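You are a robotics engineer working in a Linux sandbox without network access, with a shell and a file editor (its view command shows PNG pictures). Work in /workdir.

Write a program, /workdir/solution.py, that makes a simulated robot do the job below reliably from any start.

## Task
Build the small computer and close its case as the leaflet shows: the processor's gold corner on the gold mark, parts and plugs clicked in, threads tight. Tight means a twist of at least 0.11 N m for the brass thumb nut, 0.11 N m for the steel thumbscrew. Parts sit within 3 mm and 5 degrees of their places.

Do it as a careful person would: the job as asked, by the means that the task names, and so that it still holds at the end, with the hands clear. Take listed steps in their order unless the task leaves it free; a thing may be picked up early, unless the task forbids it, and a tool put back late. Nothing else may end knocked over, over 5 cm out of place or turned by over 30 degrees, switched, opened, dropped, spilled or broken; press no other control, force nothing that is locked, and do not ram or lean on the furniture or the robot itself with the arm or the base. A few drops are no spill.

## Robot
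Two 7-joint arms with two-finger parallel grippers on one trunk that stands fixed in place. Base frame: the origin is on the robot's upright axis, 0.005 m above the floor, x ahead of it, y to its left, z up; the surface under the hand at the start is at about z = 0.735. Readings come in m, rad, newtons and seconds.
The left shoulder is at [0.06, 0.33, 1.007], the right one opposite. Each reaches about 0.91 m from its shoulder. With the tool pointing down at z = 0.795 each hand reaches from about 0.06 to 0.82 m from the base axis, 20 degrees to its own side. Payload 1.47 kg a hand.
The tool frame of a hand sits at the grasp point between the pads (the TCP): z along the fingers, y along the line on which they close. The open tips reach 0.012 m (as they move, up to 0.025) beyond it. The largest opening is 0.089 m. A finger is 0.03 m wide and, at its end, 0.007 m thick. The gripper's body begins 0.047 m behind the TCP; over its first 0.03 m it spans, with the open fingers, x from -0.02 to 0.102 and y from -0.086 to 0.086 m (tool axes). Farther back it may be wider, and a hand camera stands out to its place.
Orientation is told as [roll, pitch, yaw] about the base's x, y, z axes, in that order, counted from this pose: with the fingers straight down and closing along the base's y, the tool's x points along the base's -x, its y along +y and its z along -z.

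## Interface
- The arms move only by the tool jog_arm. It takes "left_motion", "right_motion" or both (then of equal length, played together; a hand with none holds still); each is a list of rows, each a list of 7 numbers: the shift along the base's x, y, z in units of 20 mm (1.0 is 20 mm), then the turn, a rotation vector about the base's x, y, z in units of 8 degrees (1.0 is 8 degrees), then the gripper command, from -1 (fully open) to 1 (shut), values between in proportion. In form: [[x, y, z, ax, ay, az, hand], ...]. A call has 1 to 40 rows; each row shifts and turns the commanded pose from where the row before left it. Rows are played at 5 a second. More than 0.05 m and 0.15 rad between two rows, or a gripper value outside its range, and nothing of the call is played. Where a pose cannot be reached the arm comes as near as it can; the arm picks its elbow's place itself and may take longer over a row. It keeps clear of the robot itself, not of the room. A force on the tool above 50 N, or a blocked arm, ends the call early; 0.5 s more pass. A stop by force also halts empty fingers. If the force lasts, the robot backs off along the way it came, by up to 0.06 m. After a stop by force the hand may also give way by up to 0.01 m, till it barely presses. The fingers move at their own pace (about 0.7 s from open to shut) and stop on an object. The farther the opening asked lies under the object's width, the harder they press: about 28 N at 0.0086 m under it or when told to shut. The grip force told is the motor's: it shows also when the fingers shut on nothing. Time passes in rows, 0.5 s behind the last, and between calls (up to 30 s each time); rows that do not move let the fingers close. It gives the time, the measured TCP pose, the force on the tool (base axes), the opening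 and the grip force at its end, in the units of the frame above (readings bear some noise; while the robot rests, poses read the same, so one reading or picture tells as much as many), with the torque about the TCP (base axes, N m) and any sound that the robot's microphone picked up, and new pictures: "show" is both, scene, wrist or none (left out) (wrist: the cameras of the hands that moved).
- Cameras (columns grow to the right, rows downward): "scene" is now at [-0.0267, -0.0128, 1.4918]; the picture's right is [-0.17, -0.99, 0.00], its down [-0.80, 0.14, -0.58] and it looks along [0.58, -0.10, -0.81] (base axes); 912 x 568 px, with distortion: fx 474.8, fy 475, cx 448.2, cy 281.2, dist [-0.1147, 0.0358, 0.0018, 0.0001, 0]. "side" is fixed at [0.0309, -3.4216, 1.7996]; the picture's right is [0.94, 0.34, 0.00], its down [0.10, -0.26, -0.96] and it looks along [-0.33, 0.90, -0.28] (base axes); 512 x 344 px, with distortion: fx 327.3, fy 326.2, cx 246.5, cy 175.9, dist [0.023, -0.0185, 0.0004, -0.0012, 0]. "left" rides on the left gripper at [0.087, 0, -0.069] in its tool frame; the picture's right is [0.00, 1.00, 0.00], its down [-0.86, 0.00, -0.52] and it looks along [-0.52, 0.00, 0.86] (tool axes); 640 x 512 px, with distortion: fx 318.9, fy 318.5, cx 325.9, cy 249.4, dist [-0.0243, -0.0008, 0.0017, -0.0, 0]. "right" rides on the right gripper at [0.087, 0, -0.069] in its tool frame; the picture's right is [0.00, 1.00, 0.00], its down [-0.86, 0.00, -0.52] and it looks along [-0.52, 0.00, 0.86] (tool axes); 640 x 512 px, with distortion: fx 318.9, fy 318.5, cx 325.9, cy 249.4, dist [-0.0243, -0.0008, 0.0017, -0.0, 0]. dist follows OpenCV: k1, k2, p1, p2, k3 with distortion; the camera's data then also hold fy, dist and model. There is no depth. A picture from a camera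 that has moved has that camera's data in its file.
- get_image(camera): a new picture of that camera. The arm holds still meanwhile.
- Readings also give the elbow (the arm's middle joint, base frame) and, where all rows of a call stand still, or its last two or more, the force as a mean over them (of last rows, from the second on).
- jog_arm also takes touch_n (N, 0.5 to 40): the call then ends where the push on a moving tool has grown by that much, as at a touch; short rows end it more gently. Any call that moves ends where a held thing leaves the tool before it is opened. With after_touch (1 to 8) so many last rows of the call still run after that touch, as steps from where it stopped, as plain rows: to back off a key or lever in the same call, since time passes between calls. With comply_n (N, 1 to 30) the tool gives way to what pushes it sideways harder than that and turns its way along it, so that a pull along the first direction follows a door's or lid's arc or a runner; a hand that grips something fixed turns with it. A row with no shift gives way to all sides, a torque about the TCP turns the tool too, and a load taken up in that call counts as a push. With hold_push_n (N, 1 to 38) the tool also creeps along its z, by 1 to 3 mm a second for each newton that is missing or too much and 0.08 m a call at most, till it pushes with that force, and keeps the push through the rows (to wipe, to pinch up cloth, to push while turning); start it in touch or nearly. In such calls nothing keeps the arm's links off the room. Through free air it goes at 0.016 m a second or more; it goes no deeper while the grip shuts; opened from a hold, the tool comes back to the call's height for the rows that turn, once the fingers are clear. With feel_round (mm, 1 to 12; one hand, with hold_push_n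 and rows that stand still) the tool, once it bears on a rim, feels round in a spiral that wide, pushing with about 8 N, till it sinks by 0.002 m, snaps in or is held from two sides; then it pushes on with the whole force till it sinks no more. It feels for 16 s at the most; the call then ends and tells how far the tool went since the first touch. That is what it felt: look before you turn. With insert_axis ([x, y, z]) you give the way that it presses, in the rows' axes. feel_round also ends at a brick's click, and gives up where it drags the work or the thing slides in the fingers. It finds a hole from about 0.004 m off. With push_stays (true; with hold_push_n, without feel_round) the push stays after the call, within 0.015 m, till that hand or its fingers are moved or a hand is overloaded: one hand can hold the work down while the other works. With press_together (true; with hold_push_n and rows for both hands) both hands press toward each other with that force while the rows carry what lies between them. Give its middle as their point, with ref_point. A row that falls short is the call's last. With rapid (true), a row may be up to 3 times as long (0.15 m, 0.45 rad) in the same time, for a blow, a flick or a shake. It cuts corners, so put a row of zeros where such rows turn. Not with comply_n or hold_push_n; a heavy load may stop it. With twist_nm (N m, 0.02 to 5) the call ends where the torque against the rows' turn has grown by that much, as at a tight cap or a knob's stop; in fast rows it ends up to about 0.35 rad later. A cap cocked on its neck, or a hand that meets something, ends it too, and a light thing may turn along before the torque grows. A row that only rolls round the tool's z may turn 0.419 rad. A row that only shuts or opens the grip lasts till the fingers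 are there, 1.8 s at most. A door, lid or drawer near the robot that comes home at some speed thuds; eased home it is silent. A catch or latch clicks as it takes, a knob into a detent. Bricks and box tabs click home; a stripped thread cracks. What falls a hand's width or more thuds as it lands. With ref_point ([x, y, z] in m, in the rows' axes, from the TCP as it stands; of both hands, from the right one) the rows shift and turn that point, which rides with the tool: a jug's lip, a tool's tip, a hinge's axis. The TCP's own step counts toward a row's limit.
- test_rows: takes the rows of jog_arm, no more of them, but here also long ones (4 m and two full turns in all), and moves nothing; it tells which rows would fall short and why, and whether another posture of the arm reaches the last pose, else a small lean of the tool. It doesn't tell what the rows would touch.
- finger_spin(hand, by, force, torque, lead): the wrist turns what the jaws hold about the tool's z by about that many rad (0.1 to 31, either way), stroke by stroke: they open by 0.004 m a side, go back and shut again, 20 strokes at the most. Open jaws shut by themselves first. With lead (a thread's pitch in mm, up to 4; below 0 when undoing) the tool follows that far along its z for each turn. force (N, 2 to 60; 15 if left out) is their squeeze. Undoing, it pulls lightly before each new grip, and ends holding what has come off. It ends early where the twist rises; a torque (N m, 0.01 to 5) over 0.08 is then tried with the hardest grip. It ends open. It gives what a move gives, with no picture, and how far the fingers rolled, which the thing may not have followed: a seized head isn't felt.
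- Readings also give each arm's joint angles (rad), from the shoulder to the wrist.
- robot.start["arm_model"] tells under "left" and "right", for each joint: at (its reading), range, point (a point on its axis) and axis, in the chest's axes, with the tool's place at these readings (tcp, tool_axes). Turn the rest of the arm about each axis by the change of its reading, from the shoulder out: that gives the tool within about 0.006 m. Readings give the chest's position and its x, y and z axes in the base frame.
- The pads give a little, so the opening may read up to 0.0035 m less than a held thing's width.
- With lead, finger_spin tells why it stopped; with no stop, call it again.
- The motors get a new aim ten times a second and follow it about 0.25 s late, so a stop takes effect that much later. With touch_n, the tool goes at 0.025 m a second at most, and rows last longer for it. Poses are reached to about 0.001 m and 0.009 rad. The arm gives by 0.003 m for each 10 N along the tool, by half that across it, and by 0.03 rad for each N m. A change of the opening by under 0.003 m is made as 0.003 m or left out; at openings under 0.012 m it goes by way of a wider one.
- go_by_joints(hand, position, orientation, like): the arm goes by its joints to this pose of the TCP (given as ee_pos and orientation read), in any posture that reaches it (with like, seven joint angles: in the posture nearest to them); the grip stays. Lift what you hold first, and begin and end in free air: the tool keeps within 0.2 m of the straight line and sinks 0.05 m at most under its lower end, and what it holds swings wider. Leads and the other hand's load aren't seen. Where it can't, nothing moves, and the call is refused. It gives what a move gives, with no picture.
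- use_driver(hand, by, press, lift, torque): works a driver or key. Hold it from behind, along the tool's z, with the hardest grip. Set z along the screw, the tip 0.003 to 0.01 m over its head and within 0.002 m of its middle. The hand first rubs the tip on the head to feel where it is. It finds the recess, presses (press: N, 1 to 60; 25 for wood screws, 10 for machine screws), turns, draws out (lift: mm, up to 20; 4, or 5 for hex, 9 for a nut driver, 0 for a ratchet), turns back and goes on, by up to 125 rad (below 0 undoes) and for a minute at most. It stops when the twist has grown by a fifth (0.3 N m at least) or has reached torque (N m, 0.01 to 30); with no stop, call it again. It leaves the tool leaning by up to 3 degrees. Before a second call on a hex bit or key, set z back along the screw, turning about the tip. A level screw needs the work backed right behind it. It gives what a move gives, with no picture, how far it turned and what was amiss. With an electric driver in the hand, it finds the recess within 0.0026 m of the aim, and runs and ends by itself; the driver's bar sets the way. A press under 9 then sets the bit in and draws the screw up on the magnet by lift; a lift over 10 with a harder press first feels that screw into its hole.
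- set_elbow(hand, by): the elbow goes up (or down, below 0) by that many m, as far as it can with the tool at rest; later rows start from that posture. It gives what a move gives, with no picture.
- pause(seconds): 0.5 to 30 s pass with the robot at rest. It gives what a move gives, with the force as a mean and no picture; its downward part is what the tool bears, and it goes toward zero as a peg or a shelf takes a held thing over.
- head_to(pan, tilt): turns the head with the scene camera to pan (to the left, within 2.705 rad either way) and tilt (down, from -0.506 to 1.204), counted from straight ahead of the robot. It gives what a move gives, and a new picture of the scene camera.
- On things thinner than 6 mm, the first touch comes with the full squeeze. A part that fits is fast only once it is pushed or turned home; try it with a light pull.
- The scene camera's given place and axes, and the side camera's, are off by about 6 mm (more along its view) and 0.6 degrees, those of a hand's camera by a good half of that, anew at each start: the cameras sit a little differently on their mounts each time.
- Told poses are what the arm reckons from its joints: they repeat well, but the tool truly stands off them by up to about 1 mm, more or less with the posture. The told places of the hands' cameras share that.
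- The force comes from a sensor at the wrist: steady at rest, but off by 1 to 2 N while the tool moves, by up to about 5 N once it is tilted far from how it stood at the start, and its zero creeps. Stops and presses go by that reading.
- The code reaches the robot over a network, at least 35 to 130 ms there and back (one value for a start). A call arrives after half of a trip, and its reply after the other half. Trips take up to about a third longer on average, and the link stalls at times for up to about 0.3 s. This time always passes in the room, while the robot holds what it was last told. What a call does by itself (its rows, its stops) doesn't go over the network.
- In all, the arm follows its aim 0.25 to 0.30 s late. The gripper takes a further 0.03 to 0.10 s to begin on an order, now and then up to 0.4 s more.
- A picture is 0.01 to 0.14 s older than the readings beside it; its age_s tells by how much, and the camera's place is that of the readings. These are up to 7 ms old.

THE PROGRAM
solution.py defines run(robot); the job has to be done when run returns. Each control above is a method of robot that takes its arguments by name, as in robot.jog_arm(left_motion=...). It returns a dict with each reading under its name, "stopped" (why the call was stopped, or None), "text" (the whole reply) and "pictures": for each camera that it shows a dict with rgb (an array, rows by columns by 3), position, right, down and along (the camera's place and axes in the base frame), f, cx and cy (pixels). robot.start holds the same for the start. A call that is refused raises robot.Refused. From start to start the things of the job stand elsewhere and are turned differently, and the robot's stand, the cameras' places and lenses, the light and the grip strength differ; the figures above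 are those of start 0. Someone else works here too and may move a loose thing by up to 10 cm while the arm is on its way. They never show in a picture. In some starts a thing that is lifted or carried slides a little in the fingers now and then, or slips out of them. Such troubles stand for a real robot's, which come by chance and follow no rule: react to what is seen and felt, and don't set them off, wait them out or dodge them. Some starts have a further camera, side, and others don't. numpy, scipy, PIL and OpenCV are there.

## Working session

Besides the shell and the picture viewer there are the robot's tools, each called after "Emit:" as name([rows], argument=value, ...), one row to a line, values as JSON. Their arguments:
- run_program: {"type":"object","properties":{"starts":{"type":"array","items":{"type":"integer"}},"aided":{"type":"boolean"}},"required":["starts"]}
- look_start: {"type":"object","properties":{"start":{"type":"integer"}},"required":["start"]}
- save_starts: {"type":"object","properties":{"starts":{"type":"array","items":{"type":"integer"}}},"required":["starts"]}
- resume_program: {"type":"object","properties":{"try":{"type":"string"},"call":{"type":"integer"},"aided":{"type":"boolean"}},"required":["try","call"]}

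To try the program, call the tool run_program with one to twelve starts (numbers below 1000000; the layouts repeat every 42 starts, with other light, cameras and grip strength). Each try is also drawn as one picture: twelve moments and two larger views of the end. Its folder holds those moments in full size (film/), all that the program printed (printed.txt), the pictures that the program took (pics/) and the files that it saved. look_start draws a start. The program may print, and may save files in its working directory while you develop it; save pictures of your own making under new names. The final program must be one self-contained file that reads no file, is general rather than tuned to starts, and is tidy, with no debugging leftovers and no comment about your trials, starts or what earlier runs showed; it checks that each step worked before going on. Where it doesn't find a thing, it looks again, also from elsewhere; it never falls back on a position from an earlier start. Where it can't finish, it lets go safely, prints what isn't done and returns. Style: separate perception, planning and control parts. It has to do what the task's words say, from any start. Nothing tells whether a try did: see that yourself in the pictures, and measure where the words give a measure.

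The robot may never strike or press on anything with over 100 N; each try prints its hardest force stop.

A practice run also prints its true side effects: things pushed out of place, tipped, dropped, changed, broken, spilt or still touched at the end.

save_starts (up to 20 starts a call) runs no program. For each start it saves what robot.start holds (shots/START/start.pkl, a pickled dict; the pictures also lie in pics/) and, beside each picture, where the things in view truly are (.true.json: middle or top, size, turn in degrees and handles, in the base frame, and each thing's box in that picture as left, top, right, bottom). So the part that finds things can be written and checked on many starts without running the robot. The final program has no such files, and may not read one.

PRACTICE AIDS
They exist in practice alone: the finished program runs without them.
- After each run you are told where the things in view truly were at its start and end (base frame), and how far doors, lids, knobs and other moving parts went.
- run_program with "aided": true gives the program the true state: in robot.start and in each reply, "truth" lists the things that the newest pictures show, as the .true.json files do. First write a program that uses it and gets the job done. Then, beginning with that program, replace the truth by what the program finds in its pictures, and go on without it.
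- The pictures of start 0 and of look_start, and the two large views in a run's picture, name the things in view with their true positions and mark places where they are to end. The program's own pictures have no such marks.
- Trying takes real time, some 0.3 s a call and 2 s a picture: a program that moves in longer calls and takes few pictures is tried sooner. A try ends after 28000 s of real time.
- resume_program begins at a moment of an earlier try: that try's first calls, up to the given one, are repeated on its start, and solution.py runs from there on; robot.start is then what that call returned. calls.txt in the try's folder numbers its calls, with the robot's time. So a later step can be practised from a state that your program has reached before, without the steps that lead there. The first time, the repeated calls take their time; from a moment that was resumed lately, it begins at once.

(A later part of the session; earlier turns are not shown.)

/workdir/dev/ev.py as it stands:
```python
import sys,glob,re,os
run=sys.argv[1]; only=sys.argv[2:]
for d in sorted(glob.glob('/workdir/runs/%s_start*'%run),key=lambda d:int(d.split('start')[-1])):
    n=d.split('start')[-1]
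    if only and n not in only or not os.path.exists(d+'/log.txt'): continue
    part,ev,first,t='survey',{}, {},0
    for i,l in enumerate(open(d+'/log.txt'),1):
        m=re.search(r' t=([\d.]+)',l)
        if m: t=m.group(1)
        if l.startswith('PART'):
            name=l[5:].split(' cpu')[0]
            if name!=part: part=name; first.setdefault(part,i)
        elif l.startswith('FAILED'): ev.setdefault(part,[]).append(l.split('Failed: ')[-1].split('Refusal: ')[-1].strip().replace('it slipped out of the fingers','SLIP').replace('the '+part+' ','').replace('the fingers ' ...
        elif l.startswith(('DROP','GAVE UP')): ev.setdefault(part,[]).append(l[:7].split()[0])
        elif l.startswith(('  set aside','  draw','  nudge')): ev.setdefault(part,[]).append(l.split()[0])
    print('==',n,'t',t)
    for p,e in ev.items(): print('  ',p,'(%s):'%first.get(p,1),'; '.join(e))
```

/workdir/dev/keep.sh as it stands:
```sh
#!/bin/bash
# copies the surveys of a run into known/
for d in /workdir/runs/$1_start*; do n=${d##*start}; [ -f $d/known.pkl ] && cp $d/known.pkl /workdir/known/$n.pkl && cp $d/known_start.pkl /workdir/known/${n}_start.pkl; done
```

```bash
cd /workdir; dev/keep.sh 033; python3 dev/ev.py 033 | cut -c1-900; grep -n "FAILED\|stopped in\|50 N\|force" runs/033_start131/log.txt | grep -v "TOUCH\|twist" | sed 's/  */ /g' | cut -c1-230 | head -30
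```

```text
== 112 t 2614.9
   data plug (1029): FAILED Refused: it found no way th@1102
== 113 t 2191.2
   clock cell (572): SLIP@590; nudge; have no room to take the clock cel@618; nudge; have no room to take the clock cel@656; SLIP@688; missed it@783; missed it@817; missed it@849; missed it@884; missed it@972; missed it@1016; missed it@1086; missed it@1122; missed it@1172; missed it@1208; missed it@1304; missed it@1348
== 114 t 2657.1
   rear thumb nut (187): missed it@211
== 115 t 2802.0
   processor (103): is not fast in its seat@151
== 126 t 3058.4
   heat sink (629): did not go into its seat@673
   left memory module (723): did not go into its seat@815
   right thumbscrew (1715): SLIP@1729; SLIP@1796; missed it@1829
== 127 t 2552.6
== 128 t 2915.9
   left memory module (681): SLIP@699
   middle disk (1378): SLIP@1394
   hood (1518): set
   right thumbscrew (1754): did not go into its seat@1906
== 129 t 2547.8
== 130 t 2689.4
   case fan (931): draw
   right thumbscrew (1582): is not fast in its seat@1668
== 131 t 3736.3
   front thumb nut (370): SLIP@406
   right memory module (773): SLIP@791; SLIP@823
   hood (1452): draw; set
   left thumbscrew (1544): did not take its thread@1611; the right hand was stopped on its @1651; FAILED Refused: it found no way th@1660; the right hand was stopped on its @1832; the right hand was stopped on its @1874; the right hand was stopped on its @1880; the left hand was stopped on its w@1927; the right hand was stopped on its @2073; the right hand was stopped on its @2159; it could not be told where lies@2252; the right hand was stopped on its @2356; the left hand was stopped on its w@2438; the left hand was stopped on its w@2444; the left hand was stopped on its w@2450; the left hand was stopped on its w@2456; the left hand was stopped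 on its w@2462
== 132 t 3201.1
   front thumb nut (381): SLIP@396
   heat sink (632): SLIP@651
   power plug (1153): missed it@1188; missed it@1214; missed it@1238
   left thumbscrew (1527): SLIP@1552; was not found@1613; have no room to take the left thum@1682
   right thumbscrew (1963): FAILED Refused: it found no way th@2020; FAILED Refused: it found no way th@2066; FAILED Refused: it found no way th@2110; FAILED Refused: it found no way th@2154; FAILED Refused: it found no way th@2198; FAILED Refused: it found no way th@2242; FAILED Refused: it found no way th@2286; FAILED Refused: it found no way th@2330; FAILED Refused: it found no way th@2374; FAILED Refused: it found no way th@2418; FAILED Refused: it found no way th@2462; FAILED Refused: it found no way th@2506; FAILED Refused: it found no way th@2550; FAILED Refused: it found no way th@2594; FAILED Refused: it found no way th@2638; FAILED Refused: it found no way th@2682
== 133 t 2742.9
   processor (101): is not fast in its seat@148
406:FAILED <run_path>.Failed: it slipped out of the fingers
790: #620 t=1177.5 L jog {'touch_n': 14} p [705.6 441. 814.5] err [0. 0.1 0.2] F [0.7 1.4 0.9] w 0.0 stopped in row 2 (left hand): the held thing left the tool 
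791:FAILED <run_path>.Failed: it slipped out of the fingers
823:FAILED <run_path>.Failed: it slipped out of the fingers
1611:FAILED <run_path>.Failed: the left thumbscrew did not take its thread
1651:FAILED <run_path>.Failed: the right hand was stopped on its way
1660:FAILED Refused: it found no way there; nothing moved
1831: #1464 t=2608.3 R jog p [445.1 90.4 872.5] err [16.5 1.6 51.6] F [-0.4 0.1 1.9] w 21.8 stopped in row 3 (right hand): the force on the tool passed its limit at 54 N (the readings are from after the stop) 
1832:FAILED <run_path>.Failed: the right hand was stopped on its way
1873: #1508 t=2690.9 R jog p [420.8 53.3 841.6] err [-0.6 -0.5 20.8] F [-0.6 0.3 0.2] w 15.7 stopped in row 3 (right hand): the force on the tool passed its limit at 53 N (the readings are from after the stop) 
1874:FAILED <run_path>.Failed: the right hand was stopped on its way
1879: #1511 t=2703.3 R jog p [421.9 53.4 842.6] err [ 0.5 -0.4 21.8] F [-1.3 -1.4 1.5] w 15.7 stopped in row 3 (right hand): the force on the tool passed its limit at 50 N (the readings are from after the stop) 
1880:FAILED <run_path>.Failed: the right hand was stopped on its way
1926: #1559 t=2793.0 L jog p [412.1 81.3 841.5] err [ 1.4 -2. 25. ] F [-2.6 3.3 5.3] w 35.8 stopped in row 2 (left hand): the force on the tool passed its limit at 59 N (the readings are from after the stop) 
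1927:FAILED <run_path>.Failed: the left hand was stopped on its way
2072: #1721 t=3049.3 R jog p [425.5 51.7 844.8] err [-0.1 -0.5 26.4] F [ 0.4 -0.8 0.9] w 9.6 stopped in row 3 (right hand): the force on the tool passed its limit at 60 N (the readings are from after the stop) 
2073:FAILED <run_path>.Failed: the right hand was stopped on its way
2158: #1813 t=3200.1 R jog p [419. 90.2 843.1] err [-0.8 -1.1 22.2] F [-0.2 0.3 -0.1] w 20.8 stopped in row 3 (right hand): the force on the tool passed its limit at 50 N (the readings are from after the stop) 
2159:FAILED <run_path>.Failed: the right hand was stopped on its way
2252:FAILED <run_path>.Failed: it could not be told where the left thumbscrew lies
2355: #2026 t=3543.8 R jog p [420.8 52.9 841.2] err [-0.9 -0.3 20.3] F [ 0. -0.7 0.6] w 15.7 stopped in row 3 (right hand): the force on the tool passed its limit at 50 N (the readings are from after the stop) 
2356:FAILED <run_path>.Failed: the right hand was stopped on its way
2437: #2114 t=3683.8 L jog p [423.5 87.3 849. ] err [ 7.9 0. 27.7] F [-10.9 -1.9 8.1] w 42.2 stopped in row 3 (left hand): the force on the tool passed its limit at 109 N (the readings are from after the stop) 
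2438:FAILED <run_path>.Failed: the left hand was stopped on its way
2443: #2117 t=3696.2 L jog p [423.3 85. 848.5] err [ 7.7 -2.3 27.2] F [-8.1 -0.2 7. ] w 46.4 stopped in row 3 (left hand): the force on the tool passed its limit at 177 N (the readings are from after the stop) 
2444:FAILED <run_path>.Failed: the left hand was stopped on its way
2449: #2120 t=3708.4 L jog p [437.9 87.6 866.6] err [22.3 0.3 45.3] F [2.6 1.1 6.6] w 38.7 stopped in row 3 (left hand): the force on the tool passed its limit at 50 N (the readings are from after the stop) 
2450:FAILED <run_path>.Failed: the left hand was stopped on its way
2455: #2123 t=3720.8 L jog p [417.4 84.2 847.4] err [ 1.8 -3.1 26.1] F [-18.9 -0.1 9.4] w 43.2 stopped in row 3 (left hand): the force on the tool passed its limit at 109 N (the readings are from after the stop) 
2456:FAILED <run_path>.Failed: the left hand was stopped on its way
```

```bash
cd /workdir && ls && wc -l src/*.py && cat build.sh && cat dev/l.sh dev/q.sh
```

```text
backups
build.sh
dev
known
old
pics
runs
shots
solution.py
solution_backup_1647.py
src
start0
   118 src/a_geometry.py
   153 src/b_solids.py
    34 src/c0_gripper.py
   115 src/c1_shapes.py
   161 src/c2_parts.py
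   214 src/d_vision.py
   178 src/e_detect.py
    86 src/ee_trace.py
   316 src/f_scene.py
    90 src/k_kinematics.py
   138 src/m_paths.py
   354 src/n_grasps.py
   170 src/r_hand.py
   654 src/s_skills.py
    28 src/t_job.py
  2809 total
#!/bin/bash
# usage: build.sh [dev-main.py] ; FINAL=1 strips #DEV lines
cd /workdir
python3 - "$@" <<'P'
import sys,glob,os
parts=[open(f).read().rstrip('\n') for f in sorted(glob.glob('src/*.py'))]
if os.environ.get('FINAL'):
    text='\n'.join(l for l in '\n\n\n'.join(parts).split('\n') if not l.endswith('#DEV'))+'\n'
else:
    text='\n\n\n'.join(parts+[open(f).read() for f in ['dev/devlog.py']+sys.argv[1:]])
open('solution.py','w').write(text); compile(text,'solution.py','exec')
P
#!/bin/bash
# l.sh run start from to [width]
sed -n "$3,$4p" /workdir/runs/$1_start$2/log.txt | sed 's/  */ /g; s/\[ /[/g; s/ \]/]/g; s/stopped in row [0-9]* ([a-z]* hand)://; s/touch_n/tn/' | cut -c1-${5:-150}
#!/bin/bash
# q.sh run start from to [width]: without calls and sweeps
sed -n "$3,$4p" /workdir/runs/$1_start$2/log.txt | grep -v "^ *#\|swept\|spots\|stroke\|anchor" | sed 's/  */ /g; s/\[ /[/g; s/ \]/]/g; s/<run_path>.Failed: //' | cut -c1-${5:-130}
```

```bash
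cd /workdir && sed -n 1,290p src/s_skills.py
```

```text
ATTEMPTS = 16
LEEWAY = 1.8 * MM  # how well the height of a held part is known
TIGHT = 0.16       # N m
LEAD_PULL = 8      # N, the most that a plug may pull on its lead
LEAST_STROKES, MOST_STROKES, STROKE_ANGLES = 6, 60, np.linspace(0, STROKE, 15)
CASE_GRIP, CASE_DRAW = pinch((-112, -25, 19), -Z, X, 2)[0], 0.037
BOARD_TOUCH = pinch((-78, 35, BOARD_TOP), -Z, Y, 0)[0]
CELL_ROLLS = [20 * DEG] * 22  # the round cell clicks in only one way up
WIDE_STATIONS = (-0.15, -0.5), (0.15, -0.17), (0.15, 0.17), (-0.15, 0.5)  # camera places, as shares of its height
CLOSE_STATIONS = (-0.1, -0.2), (-0.1, 0.2), (0.2, 0)


@dataclass
class Overview:
    """A hand's views of the bench from when a part still lay at a pose."""
    part: Part = None
    T: np.ndarray = None
    hand: Hand = None
    views: list = ()
    lifted: bool = False


class Builder:
    """The skills of the two hands. Each one checks its result and raises Failed if that is amiss."""

    def __init__(self, robot):
        readings = dict(robot.start)
        self.hands = [Hand(robot, side, readings) for side in ("left", "right")]
        self.scene = Scene(parts_in_order())
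        self.planner = Planner(self.scene, self.hands)
        self.search_distances = itertools.cycle((0.38, 0.3, 0.5))
        self.overview, self.case_drawn = Overview(), False

    def look(self, hand):
        return hand.look(self.planner.partner(hand))

    def look_at_case(self, *hands):
        """A view by each hand, with the arms' errors taken out by the look of the case."""
        for hand in hands:
            hand.correct(inverse(hand.error))
        views = [self.look(hand) for hand in hands]
        for hand, view, change in zip(hands, views, self.scene.anchor(views)):
            hand.correct(change)
            view.correct(change)
        return views

    def rise(self, hand):
        """Lifts a hand until it is clear of everything."""
        if hand.at_lead and not hand.part:
            self.withdraw(hand)
        clear = self.planner.way_up(hand)
        if gap(clear, hand.aim)[0] > 0:
            hand.glide(clear, rest=0)

    def go(self, hand, *poses):
        """Brings a hand to the first pose from above, in a posture that suits the later ones too."""
        self.rise(hand)
        if not self.planner.partner(hand).part:
            self.park(self.planner.partner(hand))
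        route = self.planner.route(hand, poses)
        if not route:
            self.park(hand)
            route = self.planner.route(hand, poses)
        if not route:
            self.planner.failures.append((hand, poses[:2][-1]))
            raise Failed(f"the {hand.side} arm has no free way")
        hand.swing(*route)
        if gap(hand.aim, poses[0])[0] > 0.003:
            hand.glide(poses[0], **({"touch_n": 8} if hand.part else {}))

    def carry(self, hand, goal, then):
        """Takes the held part to a goal, from where the tool will go on through other poses."""
        self.park(self.planner.partner(hand))
        way = self.planner.carrying(hand.part, hand.part.T, goal)
        if not way:
            return self.go(hand, goal @ hand.grip.T, *then)
        hand.glide(*(T @ hand.grip.T for T in way), pace=0.08, **({} if hand.part.meeting is None else {"touch_n": LEAD_PULL}))

    def is_parked(self, hand):
        return gap(hand.T, self.planner.parking(hand))[0] < 0.03

    def park(self, hand):
        if not self.is_parked(hand):
            self.rise(hand)
            hand.swing(*self.planner.route(hand, [self.planner.parking(hand)]) or ())

    def prepare_to_view(self, hand):
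        self.park(self.planner.partner(hand))
        self.rise(hand)
        hand.set_opening(0)

    def view_from(self, hand, target, sights):
        """A view from the first of some sights that the hand gets to, in a list that is empty if it gets to none."""
        self.rise(hand)
        route = self.planner.route_to_see(hand, target, sights)
        hand.swing(*route)
        return [self.look(hand)] if route else []

    def view_from_above(self, hand, target, distance):
        sights = [(bearing(180, tilt), distance + further, [bearing(side)])
                  for further in (0, 0.06) for tilt in (0, 15, 30) for side in (0, -50, 50)]
        return self.view_from(hand, target, sights)

    def view_bench(self, hand, distance=0.45):
        """Views of the hand's half of the bench."""
        self.prepare_to_view(hand)
        inner, outer = (0.1, 0.4) if hand.side == "left" else (-0.16, -0.42)
        return [view for x, y in ((-0.17, outer), (0.14, outer), (0.19, inner), (-0.17, inner))
                for view in self.view_from_above(hand, apply(self.scene.case.T, (x, y, 0)), distance)]

    def view_case(self, hand):
        """Views of the case from all sides."""
        yaw, side, views = yaw_of(self.scene.case.T) / DEG, 1 if hand.side == "left" else -1, []
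        for azimuth, tilt, toward in ((180, 30, 60), (90, 30, 0), (0, 15, 0), (-90, 15, -90), (150, 30, -135)):
            sights = [(bearing(yaw + side * azimuth, tilt * share), distance, [bearing(yaw + side * toward * share)])
                      for share in (1, 0.6) for distance in (0.27, 0.31, 0.35, 0.39)]
            views += self.view_from(hand, apply(self.scene.case.T, (0, 0.02, 0.02)), sights)
        return views

    def view_under_hood(self, hand):
        """Views into the open side of the hood, while that stands on the bench."""
        T = self.scene.hood.T
        sights = [(bearing(yaw_of(T) / DEG, tilt), distance, [-Z, T[:3, 1], -T[:3, 1]]) for tilt in (55, 40) for distance in (0.32, 0.42)]
        return [view for y in (-0.09, 0.09) if not self.scene.hood.seated for view in self.view_from(hand, apply(T, (0.05, y, 0)), sights)]

    def view_touching(self, hand):
        """A view of the case while the finger tips touch its board: it ties the camera to the fingers."""
        T = self.scene.case.T @ BOARD_TOUCH.T
        self.go(hand, backward(T, 0.012), T)
        touched = hand.touch(-Z * 0.02, 2.5, 0.006)
        view = self.look(hand)
        view.touch = apply(hand.T, Z * tip_reach(0)) if touched else None
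        return view

    def survey(self):
        """Finds the case, calibrates both cameras on it and finds everything else."""
        left, scene = self.hands[0], self.scene
        self.park(self.hands[1])
        left.set_opening(0)
        if not any(scene.find_case(self.view_from_above(left, np.array((x, y, BENCH_HEIGHT)), 0.45))
                   for x, y in ((0.52, 0.05), (0.6, -0.05), (0.42, 0), (0.55, 0.15))):
            raise Failed("the case was not found")
        views = [view for hand in self.hands for view in self.view_bench(hand) + self.view_case(hand)]
        if not scene.calibrate(views, (7, 7, 8), (0.3, 0.3, 2)):
            raise Failed("the cameras could not be calibrated")
        if not scene.find_fixtures(views):
            views += [view for hand in self.hands for view in self.view_bench(hand, 0.55)]
            if not scene.find_fixtures(views):
                raise Failed("the hood or a holder was not found")
        scene.calibrate(views + [self.view_touching(hand) for hand in self.hands[::-1]], 1.5, 0.2)
        for part in sorted(scene.parts, key=lambda part: -np.prod(part.bounds.half)):
            if part.T is None:
                scene.find(part, views)
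            elif part.shape is PROCESSOR:
                scene.orient(part, views)

    def view_round(self, point, height, stations=CLOSE_STATIONS, hand=None):
        """Views from stations above and round a place on the bench, by the nearer hand unless one is named."""
        hand = hand or self.hands[int(point[1] < 0)]
        self.prepare_to_view(hand)
        return [view for place in point[:2] + height * np.array(stations)
                for view in self.view_from_above(hand, np.r_[place, self.scene.level], height)]

    def take_overview(self, hand, part):
        """Looks at the bench before a part is first lifted, so that the part can be traced if it falls."""
        last = self.overview
        if part is self.scene.hood:
            self.overview = Overview()
        elif last.part is not part or not last.lifted and np.any(np.greater(gap(last.T, part.T), (0.006, 0.2))):
            views = self.view_round((part.centre + self.scene.case.centre) / 2, 0.45, WIDE_STATIONS, hand)
            self.overview = Overview(part, part.T, hand, views)

    def find_in(self, part, views, trace=None):
        """Finds a part in some views, after a closer look if they leave a doubt; tells whether it was found."""
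        merit = self.scene.find(part, views, trace)
        if LEAST_MERIT < merit < SURE_MERIT:
            merit = self.scene.find(part, views + self.view_round(part.centre, 0.24 + part.size), trace)
        return merit > LEAST_MERIT

    def track_down(self, part):
        """Looks for a part where the bench has changed since the overview; tells whether it was found."""
        hand, pairs = self.overview.hand, []
        self.prepare_to_view(hand)
        for earlier in self.overview.views:
            route = self.planner.reach(hand).route(hand.joints, earlier.joints, hand.trail)
            if route:
                hand.swing(*route)
                pairs.append((self.look(hand), earlier))
        trace = Trace(part, self.overview.T, pairs, self.scene.bench.placed, self.scene.scenery(part))
        views = [view for view, _ in pairs] + [view for spot in trace.spots for view in self.view_round(spot, 0.28 + part.size)]
        note_trace(self, part, pairs, views)  #DEV
        return self.find_in(part, views, trace)

    def search(self, part, views=()):
        """Looks for a part that is not where it was thought to be: by its trace, round that place, then all over the bench."""
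        part.home, part.origin = part.home or part.origin, None
        scene, views = self.scene, list(views)
        if self.overview.part is part and self.overview.lifted and self.track_down(part):
            return
        if part.T is not None:
            views += self.view_round(part.centre, 0.33 + part.size)
            if part is scene.hood and not part.home and scene.find_near(part, [flat_pose(*part.T[:2, 3], scene.level, yaw_of(part.T))], 90, views):
                part.astray = False
                return
            if scene.find(part, views) > SURE_MERIT:
                return
        distance = next(self.search_distances)
        views += [view for hand in self.hands for view in self.view_bench(hand, distance) + self.view_under_hood(hand)]
        part.astray = not self.find_in(part, views)
        if part.astray:
            part.misses.clear()
            raise Failed(f"the {part.name} was not found")

    def confirm_neighbours(self, part):
        """Looks whether the loose parts beside a part lie where they were seen; those that do not are forgotten."""
        near = [other for other in self.scene.loose_parts() if other is not part and other.placed.distance(part.centre) < part.size + 0.03]
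        views = near and self.view_round(part.centre, 0.28 + part.size)
        for other in near:
            if self.scene.follow_resting(other, views) < 0.35 or other.placed.clearance(part.placed) < -0.004:
                other.T = None
        return all(other.T is not None for other in near)

    def back_off(self, hand, part, reason):
        """Gives up a grasp, and notes that it failed."""
        self.planner.failures.append((hand, hand.aim))
        part.misses.append(part.T)
        part.astray = True
        hand.jog([backward(hand.aim, APPROACH)], touch_n=7)
        raise Failed(reason)

    def grasp(self, stance, part):
        """Goes in along the fingers, shuts them and checks that they hold the part. If not, it may lie a little deeper."""
        hand, excess = stance.hand, 0.0036 if part.shape is PROCESSOR else 0.002  # its board stands out round its lid
        hand.glide(stance.tool(part.T, 0.035), rest=0)
        hand.at_lead = part.meeting is not None
        for deeper in (0, 0.002):
            T = stance.tool(part.T, -deeper)
            if hand.touch((T - hand.aim)[:3, 3], 6, 0.02) and gap(hand.T, T)[0] > 0.003 + deeper:
                self.back_off(hand, part, "the fingers met something")
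            hand.set_opening(0)
            if max(-0.004, MM - stance.grip.width) < hand.width - stance.grip.width < excess:
                break
            if hand.width < MM:
                hand.jog([backward(hand.aim, 0.003)])
            hand.set_opening(stance.opening)
        else:
            self.back_off(hand, part, "the fingers missed it")
        centred = twist_between(T, hand.T) * (1, 0, 1, 0, 1, 0)
        hand.part, hand.grip, hand.fumbles = part, Grip(twisted(stance.grip.T, centred), stance.grip.width), 0
        part.origin, part.home = part.home, None

    def lift(self, hand, height):
        """Lifts the held part with a light pull. If it does not come, it is on its thread already or else it is let go."""
        part, low = hand.part, hand.aim
        part.engaged = False
        if hand.jog([shift(z=height) @ low], touch_n=14)["stopped"]:
            hand.jog([low], pace=0.03)
            part.engaged = part.pitch and self.scene.is_in_place(part, 0.008, 0.4)
            if not part.engaged:
                hand.let_go(min(hand.width + 0.008, WIDEST))
                self.back_off(hand, part, f"the {part.name} is caught")

    def pick(self, part, plan):
        """Picks a part up after a close look, in the stance that `plan` gives; tells that stance."""
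        views = []
        for least_support, leeway in ((0.44, 0.004), (0.4, 0.004), (0, 0.006), (0, 0.012)):
            if part.T is None or part.astray:
                self.search(part, views)
            stance, planned = plan(), part.T
            if stance is None:
                part.astray = True
                part.misses.append(part.T)
                if not part.home and self.planner.is_free(part) and self.confirm_neighbours(part):
                    self.drag(part)
                self.planner.graze = min(self.planner.graze + 0.5 * MM, 2 * MM)
                raise Failed(f"the fingers have no room to take the {part.name}")
            hand, T = stance.hand, stance.tool(part.T)
            log("  pick", hand.side, [*part.grips, *part.spare_grips, stance.grip].index(stance.grip), "cost %.2f width %.1f open %.1f" % (stance.cost, stance.grip.width * 1e3, stance.opening * 1e3), pp(T))  #DEV
            self.take_overview(hand, part)
            self.rise(hand)
            hand.set_opening(stance.opening)
            self.go(hand, backward(T, APPROACH), T, *stance.later)
            views = [self.look(hand)]
            part.astray = self.scene.follow_resting(part, views) <= least_support * (not part.home)
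            if not part.astray:
                self.scene.orient(part, views)
            if not part.astray and np.all(np.less(gap(planned, part.T), (leeway, 0.15))):
                self.grasp(stance, part)
                self.overview.lifted, self.planner.graze = True, 0.0
                self.lift(hand, 0.01 if stance.later else 0.03)
```

```bash
cd /workdir && sed -n 290,700p src/s_skills.py
```

```text
                self.lift(hand, 0.01 if stance.later else 0.03)
                return stance
        raise Failed(f"it could not be told where the {part.name} lies")

    def lay_down(self, hand):
        """Lowers the held part until it touches, and lets it go."""
        hand.touch(-Z * 0.25, 2.5, 0.008)
        hand.let_go(min(hand.grip.width + 0.014, WIDEST))
        hand.jog([backward(hand.aim, APPROACH)], touch_n=7)

    def set_aside(self, hand):
        """Lays the held part down in a free place on the bench, a plug in its berth, or else where it is."""
        part, planner, case = hand.part, self.planner, self.scene.case.T
        if planner.is_free(part):
            self.rise(hand)
            T = planner.free_place(hand)
            if T is not None:
                self.go(hand, shift(z=0.015) @ T @ hand.grip.T, T @ hand.grip.T)
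        elif part.meeting is not None:
            way = planner.carrying(part, part.T, case @ part.meeting) if gap(part.T, case @ part.berth)[0] > 0.03 else []
            way += [shift(z=0.008) @ case @ part.berth] * planner.can_lay(hand, case @ part.berth)
            hand.jog([T @ hand.grip.T for T in way], touch_n=LEAD_PULL)
        log("  set aside", pp(hand.T))  #DEV
        self.lay_down(hand)
        part.astray, part.origin = True, None

    def drag(self, part):
        """Drags a loose part toward the open, with the finger tips pressed lightly on its top."""
        stance = self.planner.dragging(part)
        if stance:
            hand, T = stance.hand, stance.tool(part.T)
            step = (stance.later[0] - T)[:3, 3]
            log("  nudge", hand.side, pp(T), step * 1e3)  #DEV
            self.rise(hand)
            hand.set_opening(0)
            self.go(hand, backward(T, 0.02), T, *stance.later)
            zero = hand.force
            if hand.touch(T[:3, 2] * 0.026, 2.5, 0.01):
                hand.bear_down(4, zero)
                hand.touch(step, 12, 0.02)
                part.T = shift(*step) @ part.T
            hand.jog([backward(hand.aim, APPROACH)], touch_n=7)

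    def draw_case(self):
        """Slides the case a little toward the robot, by its front wall."""
        hand, case = self.hands[1], self.scene.case
        T, self.case_drawn, self.overview = case.T @ CASE_GRIP.T, True, Overview()
        log("  draw case")  #DEV
        self.rise(hand)
        hand.set_opening(0.014)
        self.go(hand, backward(T, 0.035), T)
        self.look_at_case(hand)
        if not hand.touch((T - hand.aim)[:3, 3], 6, 0.02):
            hand.set_opening(0)
            hand.jog([case.T @ shift(x=-CASE_DRAW) @ CASE_GRIP.T], pace=0.02)
            hand.ease()
            self.scene.move(case, case.T @ shift(x=(hand.T - T)[:3, 3] @ case.T[:3, 0]))
            hand.set_opening(0.014)
        hand.glide(backward(hand.aim, APPROACH))
        self.scene.follow(case, self.view_case(hand), (2, 2, 0), (0, 0, 0.7))

    def locate(self, part):
        """Makes sure of where a part lies, and draws the case off it if it is caught behind that."""
        hood = self.scene.hood
        if part.T is None or part.astray:
            self.search(part)
        if self.scene.is_behind_case(part) and not (self.case_drawn or hood.seated):
            if self.planner.picking_cost(part, hood.T) > DESPERATE_COST:
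                self.draw_case()

    def move_hood_from(self, part):
        """Moves the hood if it stands over a part or too close to it."""
        planner, hood = self.planner, self.scene.hood
        if not hood.seated and HOOD_BULK.at(hood.T).distance(part.centre) < 0.12:
            cost = planner.picking_cost(part, hood.T)
            if cost > CRAMPED_COST - 1 and cost > planner.picking_cost(part, shift(y=-1) @ hood.T) + 1:
                stance = self.pick(hood, lambda: planner.hood_removal(part))
                stance.hand.glide(*stance.later, pace=0.08)
                self.lay_down(stance.hand)

    def move_from_case(self, screw):
        """Sets a screw aside if it would be hard to get at beside the closed case."""
        planner, hood = self.planner, self.scene.hood
        now, later = (planner.picking_cost(screw, T) for T in (hood.T, self.scene.case.T @ hood.seat))
        if later > SET_ASIDE_COST + 1 and now <= later + 1 or later > max(CRAMPED_COST, now + 1):
            any_grip = dict.fromkeys(planner.costs_to_seat(screw), 0)
            self.set_aside(self.pick(screw, lambda: planner.picking(screw, any_grip)).hand)

    def make_room(self, part):
        """Clears the way to a part. Before the hood goes on, that is tried for the screws."""
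        if part is not self.scene.hood:
            self.locate(self.scene.hood)
            self.locate(part)
            self.move_hood_from(part)
        elif part.attempts < 0.7 * ATTEMPTS:
            for screw in self.scene.parts[-2:]:
                self.locate(screw)
                self.move_from_case(screw)

    def see_held(self, hand, views):
        """Finds how the part sits in the fingers, if the views show that."""
        if self.scene.stands_out(hand.part):
            self.scene.follow_held(hand.part, views, hand.T @ shift(z=0.015))
        self.scene.orient(hand.part, views)
        hand.grip = Grip(inverse(hand.part.T) @ hand.T, hand.grip.width)

    def hand_over(self, giver, costs):
        """Passes the held part to the other hand, or sets it aside if that cannot take it."""
        part, taker = giver.part, self.planner.partner(giver)
        self.see_held(giver, [self.look(giver)])
        takings = sorted(self.planner.takings(part, giver, giver.grip, costs), key=lambda taking: taking.cost)[:6]
        meetings = [(*self.planner.meeting(giver, taking), taking) for taking in takings]
        meeting, cost, taking = min(meetings, key=lambda option: option[1] + option[2].cost, default=(None, np.inf, None))
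        if not np.isfinite(cost):
            self.set_aside(giver)
            return self.planner.failures.append((giver, giver.aim))
        log("  hand over", (*part.grips, *part.spare_grips).index(taking.grip), "cost %.2f + %.2f" % (taking.cost, cost), pp(meeting @ giver.grip.T), pp(taking.tool(meeting)))  #DEV
        self.carry(giver, meeting, [meeting @ giver.grip.backed(APPROACH)])
        self.rise(taker)
        taker.set_opening(taking.opening)
        later = self.planner.carrying(part, part.T, self.scene.case.T @ part.seat)
        self.go(taker, taking.tool(part.T, 0.035) @ shift(z=-0.075), *map(taking.tool, [part.T, *later]))
        taker.glide(taking.tool(part.T, 0.035))
        view = self.look(taker)
        self.see_held(giver, [self.look(giver), view])
        if part.shape is not CELL:
            self.scene.follow(part, [view], (1.2, 1.2, 0.5), 0.7, facing(unit(part.centre - view.eye), Z, part.centre), (3, 3, 2, 1, 1, 1))
        if gap(meeting, part.T)[1] > 20 * DEG:
            raise Failed(f"the {part.name} is held otherwise than it seemed")
        if part.shape is PROCESSOR:  # with nothing firm behind it, the finger tips would ride over its low edge
            taking.grip = Grip(taking.grip.backed(-0.002), taking.grip.width)
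        self.grasp(taking, part)
        giver.let_go(min(giver.grip.width + GIVING_SLACK, WIDEST))
        giver.jog([backward(giver.aim, 2 * APPROACH)])
        giver.at_lead = False
        if part.shape is PROCESSOR:
            self.see_held(taker, [self.look(taker)])

    def watch(self, hand):
        """Turns the other hand's camera on a held part; tells that hand."""
        watcher = self.planner.partner(hand)
        self.rise(watcher)
        watcher.set_opening(0)
        watcher.swing(*self.planner.route_to_watch(hand))
        log("  watch", "NOWATCH" * int(self.is_parked(watcher)))  #DEV
        return watcher

    def line_up(self, hand, place):
        """Brings the held part close over its place in the case, as both cameras see it."""
        part, watcher = hand.part, self.watch(hand)
        for _ in range(3):
            self.see_held(hand, self.look_at_case(hand, watcher))
            error = twist_between(self.scene.case.T @ place, part.T)
            log("  over seat", tw(self.scene.case.T @ place, part.T))  #DEV
            if gap(self.scene.case.T @ place, part.T)[1] > 15 * DEG:
                raise Failed(f"the {part.name} is held otherwise than it seemed")
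            if np.hypot(*error[:2]) < 0.003 and np.linalg.norm(error[3:5]) < 3 * DEG:
                break
            hand.glide(shift(z=part.depth + HOVER) @ self.scene.case.T @ place @ hand.grip.T, touch_n=9)
        hand.glide(shift(z=part.depth + 0.002) @ self.scene.case.T @ place @ hand.grip.T, pace=0.02, rest=2)

    def lower(self, hand, seat, zero):
        """Lowers the held part until it rests in its seat. Where it sticks it is wiggled ever wider; past the rim it is also pushed."""
        part, home = hand.part, seat @ hand.grip.T
        rim, floor = home[2, 3] + part.depth - LEEWAY, home[2, 3] + part.rest + part.drop + LEEWAY
        lowest, free = np.inf, True
        for radius in np.array((0, 0.6, 1.2, 1.8, 2.6)) * MM:
            if radius:
                hand.wiggle(shift(z=(hand.T - home)[2, 3]) @ home, radius)
                free, lowest = hand.T[2, 3] < lowest - 0.8 * MM, min(lowest, hand.T[2, 3])
                log("  wiggled %.1f" % (radius * 1e3), tw(seat, part.T), hand._reading("moment"))  #DEV
                hand.ease()
            if free and lowest > floor:
                hand.touch(Z * ((home - hand.T)[2, 3] - 0.003), 3, 0.006 + part.depth / 20)
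                lowest = min(lowest, hand.T[2, 3])
                log("  down?", tw(seat, part.T))  #DEV
            if part.clicks and lowest < rim + MM * bool(radius):
                lowest = min(lowest, self.press(hand, zero, home[2, 3] - 0.002, 22))
            if hand.clicked or lowest < floor and (radius > MM or lowest < rim and part.meeting is None and part.shape is not SCREW):
                return
        hand.glide(shift(z=part.depth + HOVER) @ home, pace=0.03)
        raise Failed(f"the {part.name} did not go into its seat")

    def press(self, hand, zero, floor, most):
        """Presses down, harder step by step, until there is a click or the tool has sunk to a height; tells how low it got."""
        force = 7
        while force <= most and not hand.clicked and hand.T[2, 3] > floor:
            before = hand.T[2, 3]
            hand.bear_down(force, zero)
            log("    pressed", force, hand.force - zero, hand._reading("moment"), "sank %.1f" % ((before - hand.T[2, 3]) * 1e3), "over floor %.1f" % ((hand.T[2, 3] - floor) * 1e3), hand.clicked)  #DEV
            force += 5 * (hand.T[2, 3] > before - 1.2 * MM)
        lowest = hand.T[2, 3]
        hand.ease()
        return lowest

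    def roll(self, hand, seat, angle):
        """Turns the cell by an angle in its holder."""
        middle = seat @ shift(*hand.part.middle)
        upright = min((seat @ grip.T for grip in hand.part.grips[2:]), key=lambda T: gap(T, hand.T)[1])
        back, forth = (middle @ turn(X * side * angle / 2) @ inverse(middle) @ upright for side in (-1, 1))
        hand.set_opening(0.012)
        hand.glide(back, rest=0)
        if not hand.clicked:
            hand.set_opening(0)
            hand.glide(shift(z=0.004) @ back, shift(z=0.004) @ forth)

    def click_in(self, hand, seat, zero):
        """Presses the held part home and tells whether it clicked. If not, it must rest squarely and be fit for a press on its top."""
        part = hand.part
        for angle in itertools.takewhile(lambda _: not hand.clicked, [0] + CELL_ROLLS * (part.shape is CELL)):
            if angle:
                self.roll(hand, seat, angle)
            self.press(hand, zero, hand.T[2, 3] - 0.006, part.most)
        if not hand.clicked:
            part.T = resting = shift(z=part.rest) @ seat
            self.see_held(hand, [self.look(each) for each in self.hands])
            if not part.presses or np.any(np.greater(gap(resting, part.T), (0.0025, 3.5 * DEG))):
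                hand.touch(Z * part.depth, 5, 0.01)
                hand.ease()
                if not hand.clicked:
                    raise Failed(f"the {part.name} did not click in")
        return hand.clicked

    def withdraw(self, hand):
        """Lifts the opened fingers off a part. A plug's lead may hang on them, so they first slide out from under it."""
        if not hand.at_lead:
            return hand.glide(shift(z=0.04) @ hand.aim, pace=0.05)
        low, hand.at_lead = hand.aim, False
        for x, y in ((-20, 0), (-35, 0), (-35, -6), (10, 0), (-45, 0)):
            hand.jog([shift(*self.scene.case.T[:3, :3] @ (x, y, 3) * MM) @ low], touch_n=7)
            if not hand.touch(Z * 0.09, 4, 0.025):
                return
            hand.jog([shift(z=low[2, 3] - hand.aim[2, 3]) @ hand.aim], touch_n=7)
        raise Stuck("the lead is caught on the fingers")

    def press_home(self, part):
        """Clicks in a part that rests in its seat, with the finger tips on its top; tells whether it clicked."""
        stance = self.planner.pressing(part)
        if stance is None:
            return False
        hand, T = stance.hand, stance.tool(self.scene.case.T @ part.seat)
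        self.rise(hand)
        hand.set_opening(stance.grip.width)
        self.go(hand, shift(z=0.012) @ T, T)
        zero, hand.clicked = hand.force, False
        hand.touch(-Z * 0.015, 3, 0.01)
        log("  top at", tw(T, hand.T))  #DEV
        if (hand.T - T)[2, 3] < part.rest + 2 * LEEWAY:
            self.press(hand, zero, hand.T[2, 3] - 0.007, part.most)
        hand.glide(shift(z=0.03) @ hand.aim, pace=0.05)
        return hand.clicked

    def start_thread(self, hand):
        """Turns the held part onto its thread, and tries with a light pull whether that holds it."""
        hand.jog([hand.loaded(hand.part.T @ turn(-Z * angle) @ hand.grip.T, 3 * Z) for angle in STROKE_ANGLES])
        hand.ease()
        low = hand.aim
        if not hand.touch(Z * 0.008, 4, 0.01):
            raise Failed(f"the {hand.part.name} did not take its thread")
        hand.jog([low], pace=0.03)

    def screw_down(self, hand, seat):
        """Starts the thread, then turns stroke by stroke with a new grip on its axis; tells whether it ran down and ended tight."""
        part = hand.part
        self.park(self.planner.partner(hand))
        self.start_thread(hand)
        log("  started", tw(seat, part.T))  #DEV
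        axes = [facing(seat[:3, 2], side * hand.T[:3, 0], seat[:3, 3]) for side in (1, -1)]
        axis, grip = min(itertools.product(axes, part.grips), key=lambda pair: gap(pair[0] @ pair[1].T, hand.T)[1] + 0.01 * pair[1].cost)
        arc, stops = [axis @ turn(Z * angle) @ grip.T for angle in STROKE_ANGLES], []
        log("  centre by", tw(hand.T, arc[0]))  #DEV
        while len(stops) < MOST_STROKES and stops[-2:] != [True, True]:
            hand.set_opening(grip.width + 0.008)
            hand.glide(*(T for T in arc if gap(T, arc[-1])[1] < gap(hand.T, arc[-1])[1]), rest=0)
            hand.set_opening(0)
            m0 = hand._reading("moment")  #DEV
            stops.append(hand.jog(arc[-2::-1], rest=0, twist_nm=TIGHT)["short"])
            log("  stroke", len(stops), stops[-1], "turned %.2f" % gap(hand.T, arc[-1])[1], "F", hand.force, "M", m0, hand._reading("moment") - m0)  #DEV
        hand.let_go(grip.width + 0.008)
        return LEAST_STROKES * (not part.engaged) < len(stops) < MOST_STROKES

    def check_seat(self, part, place):
        """Whether a part that was let go is seen to lie in its place."""
        views = self.look_at_case(*(hand for hand in self.hands if not self.is_parked(hand)))
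        part.T = self.scene.case.T @ place
        support = self.scene.follow(part, views, 1, 1)
        if not part.rest:
            self.scene.orient(part, views)
        log("  RESULT", part.name, tw(self.scene.case.T @ place, part.T))  #DEV
        return support > 0.4 and self.scene.is_in_place(part)

    def put_in(self, stance):
        """Sets the held part into its seat, fastens it there and checks that."""
        hand, part, case = stance.hand, stance.hand.part, self.scene.case
        place = part.seat @ stance.twin
        log("  seat", "cost %.2f open %.1f" % (stance.cost, stance.opening * 1e3), pp(case.T @ place @ hand.grip.T))  #DEV
        if part.shape is POWER_PLUG:
            self.carry(hand, case.T @ part.meeting, [])
            self.see_held(hand, self.look_at_case(hand, self.watch(hand)))
        if not part.engaged:
            self.carry(hand, case.T @ shift(-part.standoff, 0, part.depth + HOVER) @ place, [stance.tool(case.T @ part.seat), *stance.later])
            self.line_up(hand, place)
        seat, zero, hand.clicked, part.origin = case.T @ place, hand.force, False, ("case", shift(z=part.rest / 2) @ place)
        if not part.engaged:
            self.lower(hand, seat, zero)
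        log("  FELT", part.name, tw(seat, part.T))  #DEV
        part.seated = self.screw_down(hand, seat) if part.pitch else part.clicks and self.click_in(hand, seat, zero)
        hand.let_go(min(stance.opening, hand.grip.width + 0.012))
        self.withdraw(hand)
        in_place = self.check_seat(part, place)
        if not part.rest:
            part.seated = in_place
        elif part.clicks and not hand.clicked:
            part.seated = False
            part.seated = self.press_home(part)
        if not part.seated:
            part.astray = True
            self.scene.orient(part, [], doubted=self.scene.is_in_place(part, 0.005))
            raise Failed(f"the {part.name} is not fast in its seat")
        self.park(self.planner.partner(hand))

    def take_stock(self, part):
        """Makes sure of what the hands hold after a failure, and of where a part is."""
        for hand in self.hands:
            if hand.part:
                hand.fumbles += 1
                hand.set_opening(0)
                self.lift(hand, 0.01)
            if hand.part and (hand.part is not part or hand.fumbles > (2 if self.planner.is_free(part) else ATTEMPTS)):
                self.set_aside(hand)
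        if any(hand.part for hand in self.hands):
            part.astray = False
        elif not part.seated and (part.T is None or part.astray):
            self.search(part)
            part.seated = not part.rest and self.scene.is_in_place(part)

    def bring_in(self, part):
        """Takes a part to its seat, from where it lies or from the hand that has it."""
        if not any(hand.part for hand in self.hands):
            self.make_room(part)
        costs = self.planner.costs_to_seat(part)
        for _ in range(5):
            hand = next((hand for hand in self.hands if hand.part), None) or self.pick(part, lambda: self.planner.picking(part, costs)).hand
            stance = self.planner.seating(part, hand, hand.grip)
            if stance:
                return self.put_in(stance)
            self.hand_over(hand, costs)
        raise Failed(f"no grip was found that can seat the {part.name}")

    def install(self, part):
        part.attempts += 1
        self.take_stock(part)
        if not part.seated:
            self.bring_in(part)
        part.home, part.astray = ("case", self.scene.nearest_place(part)), False
        self.scene.move(self.scene.case, self.scene.case.T)
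        self.planner.failures.clear()

    def stand_clear(self):
        """Lays down whatever is still held and takes both hands away."""
        for hand in self.hands:
            if hand.part:
                self.set_aside(hand)
        for hand in self.hands:
            self.park(hand)
```

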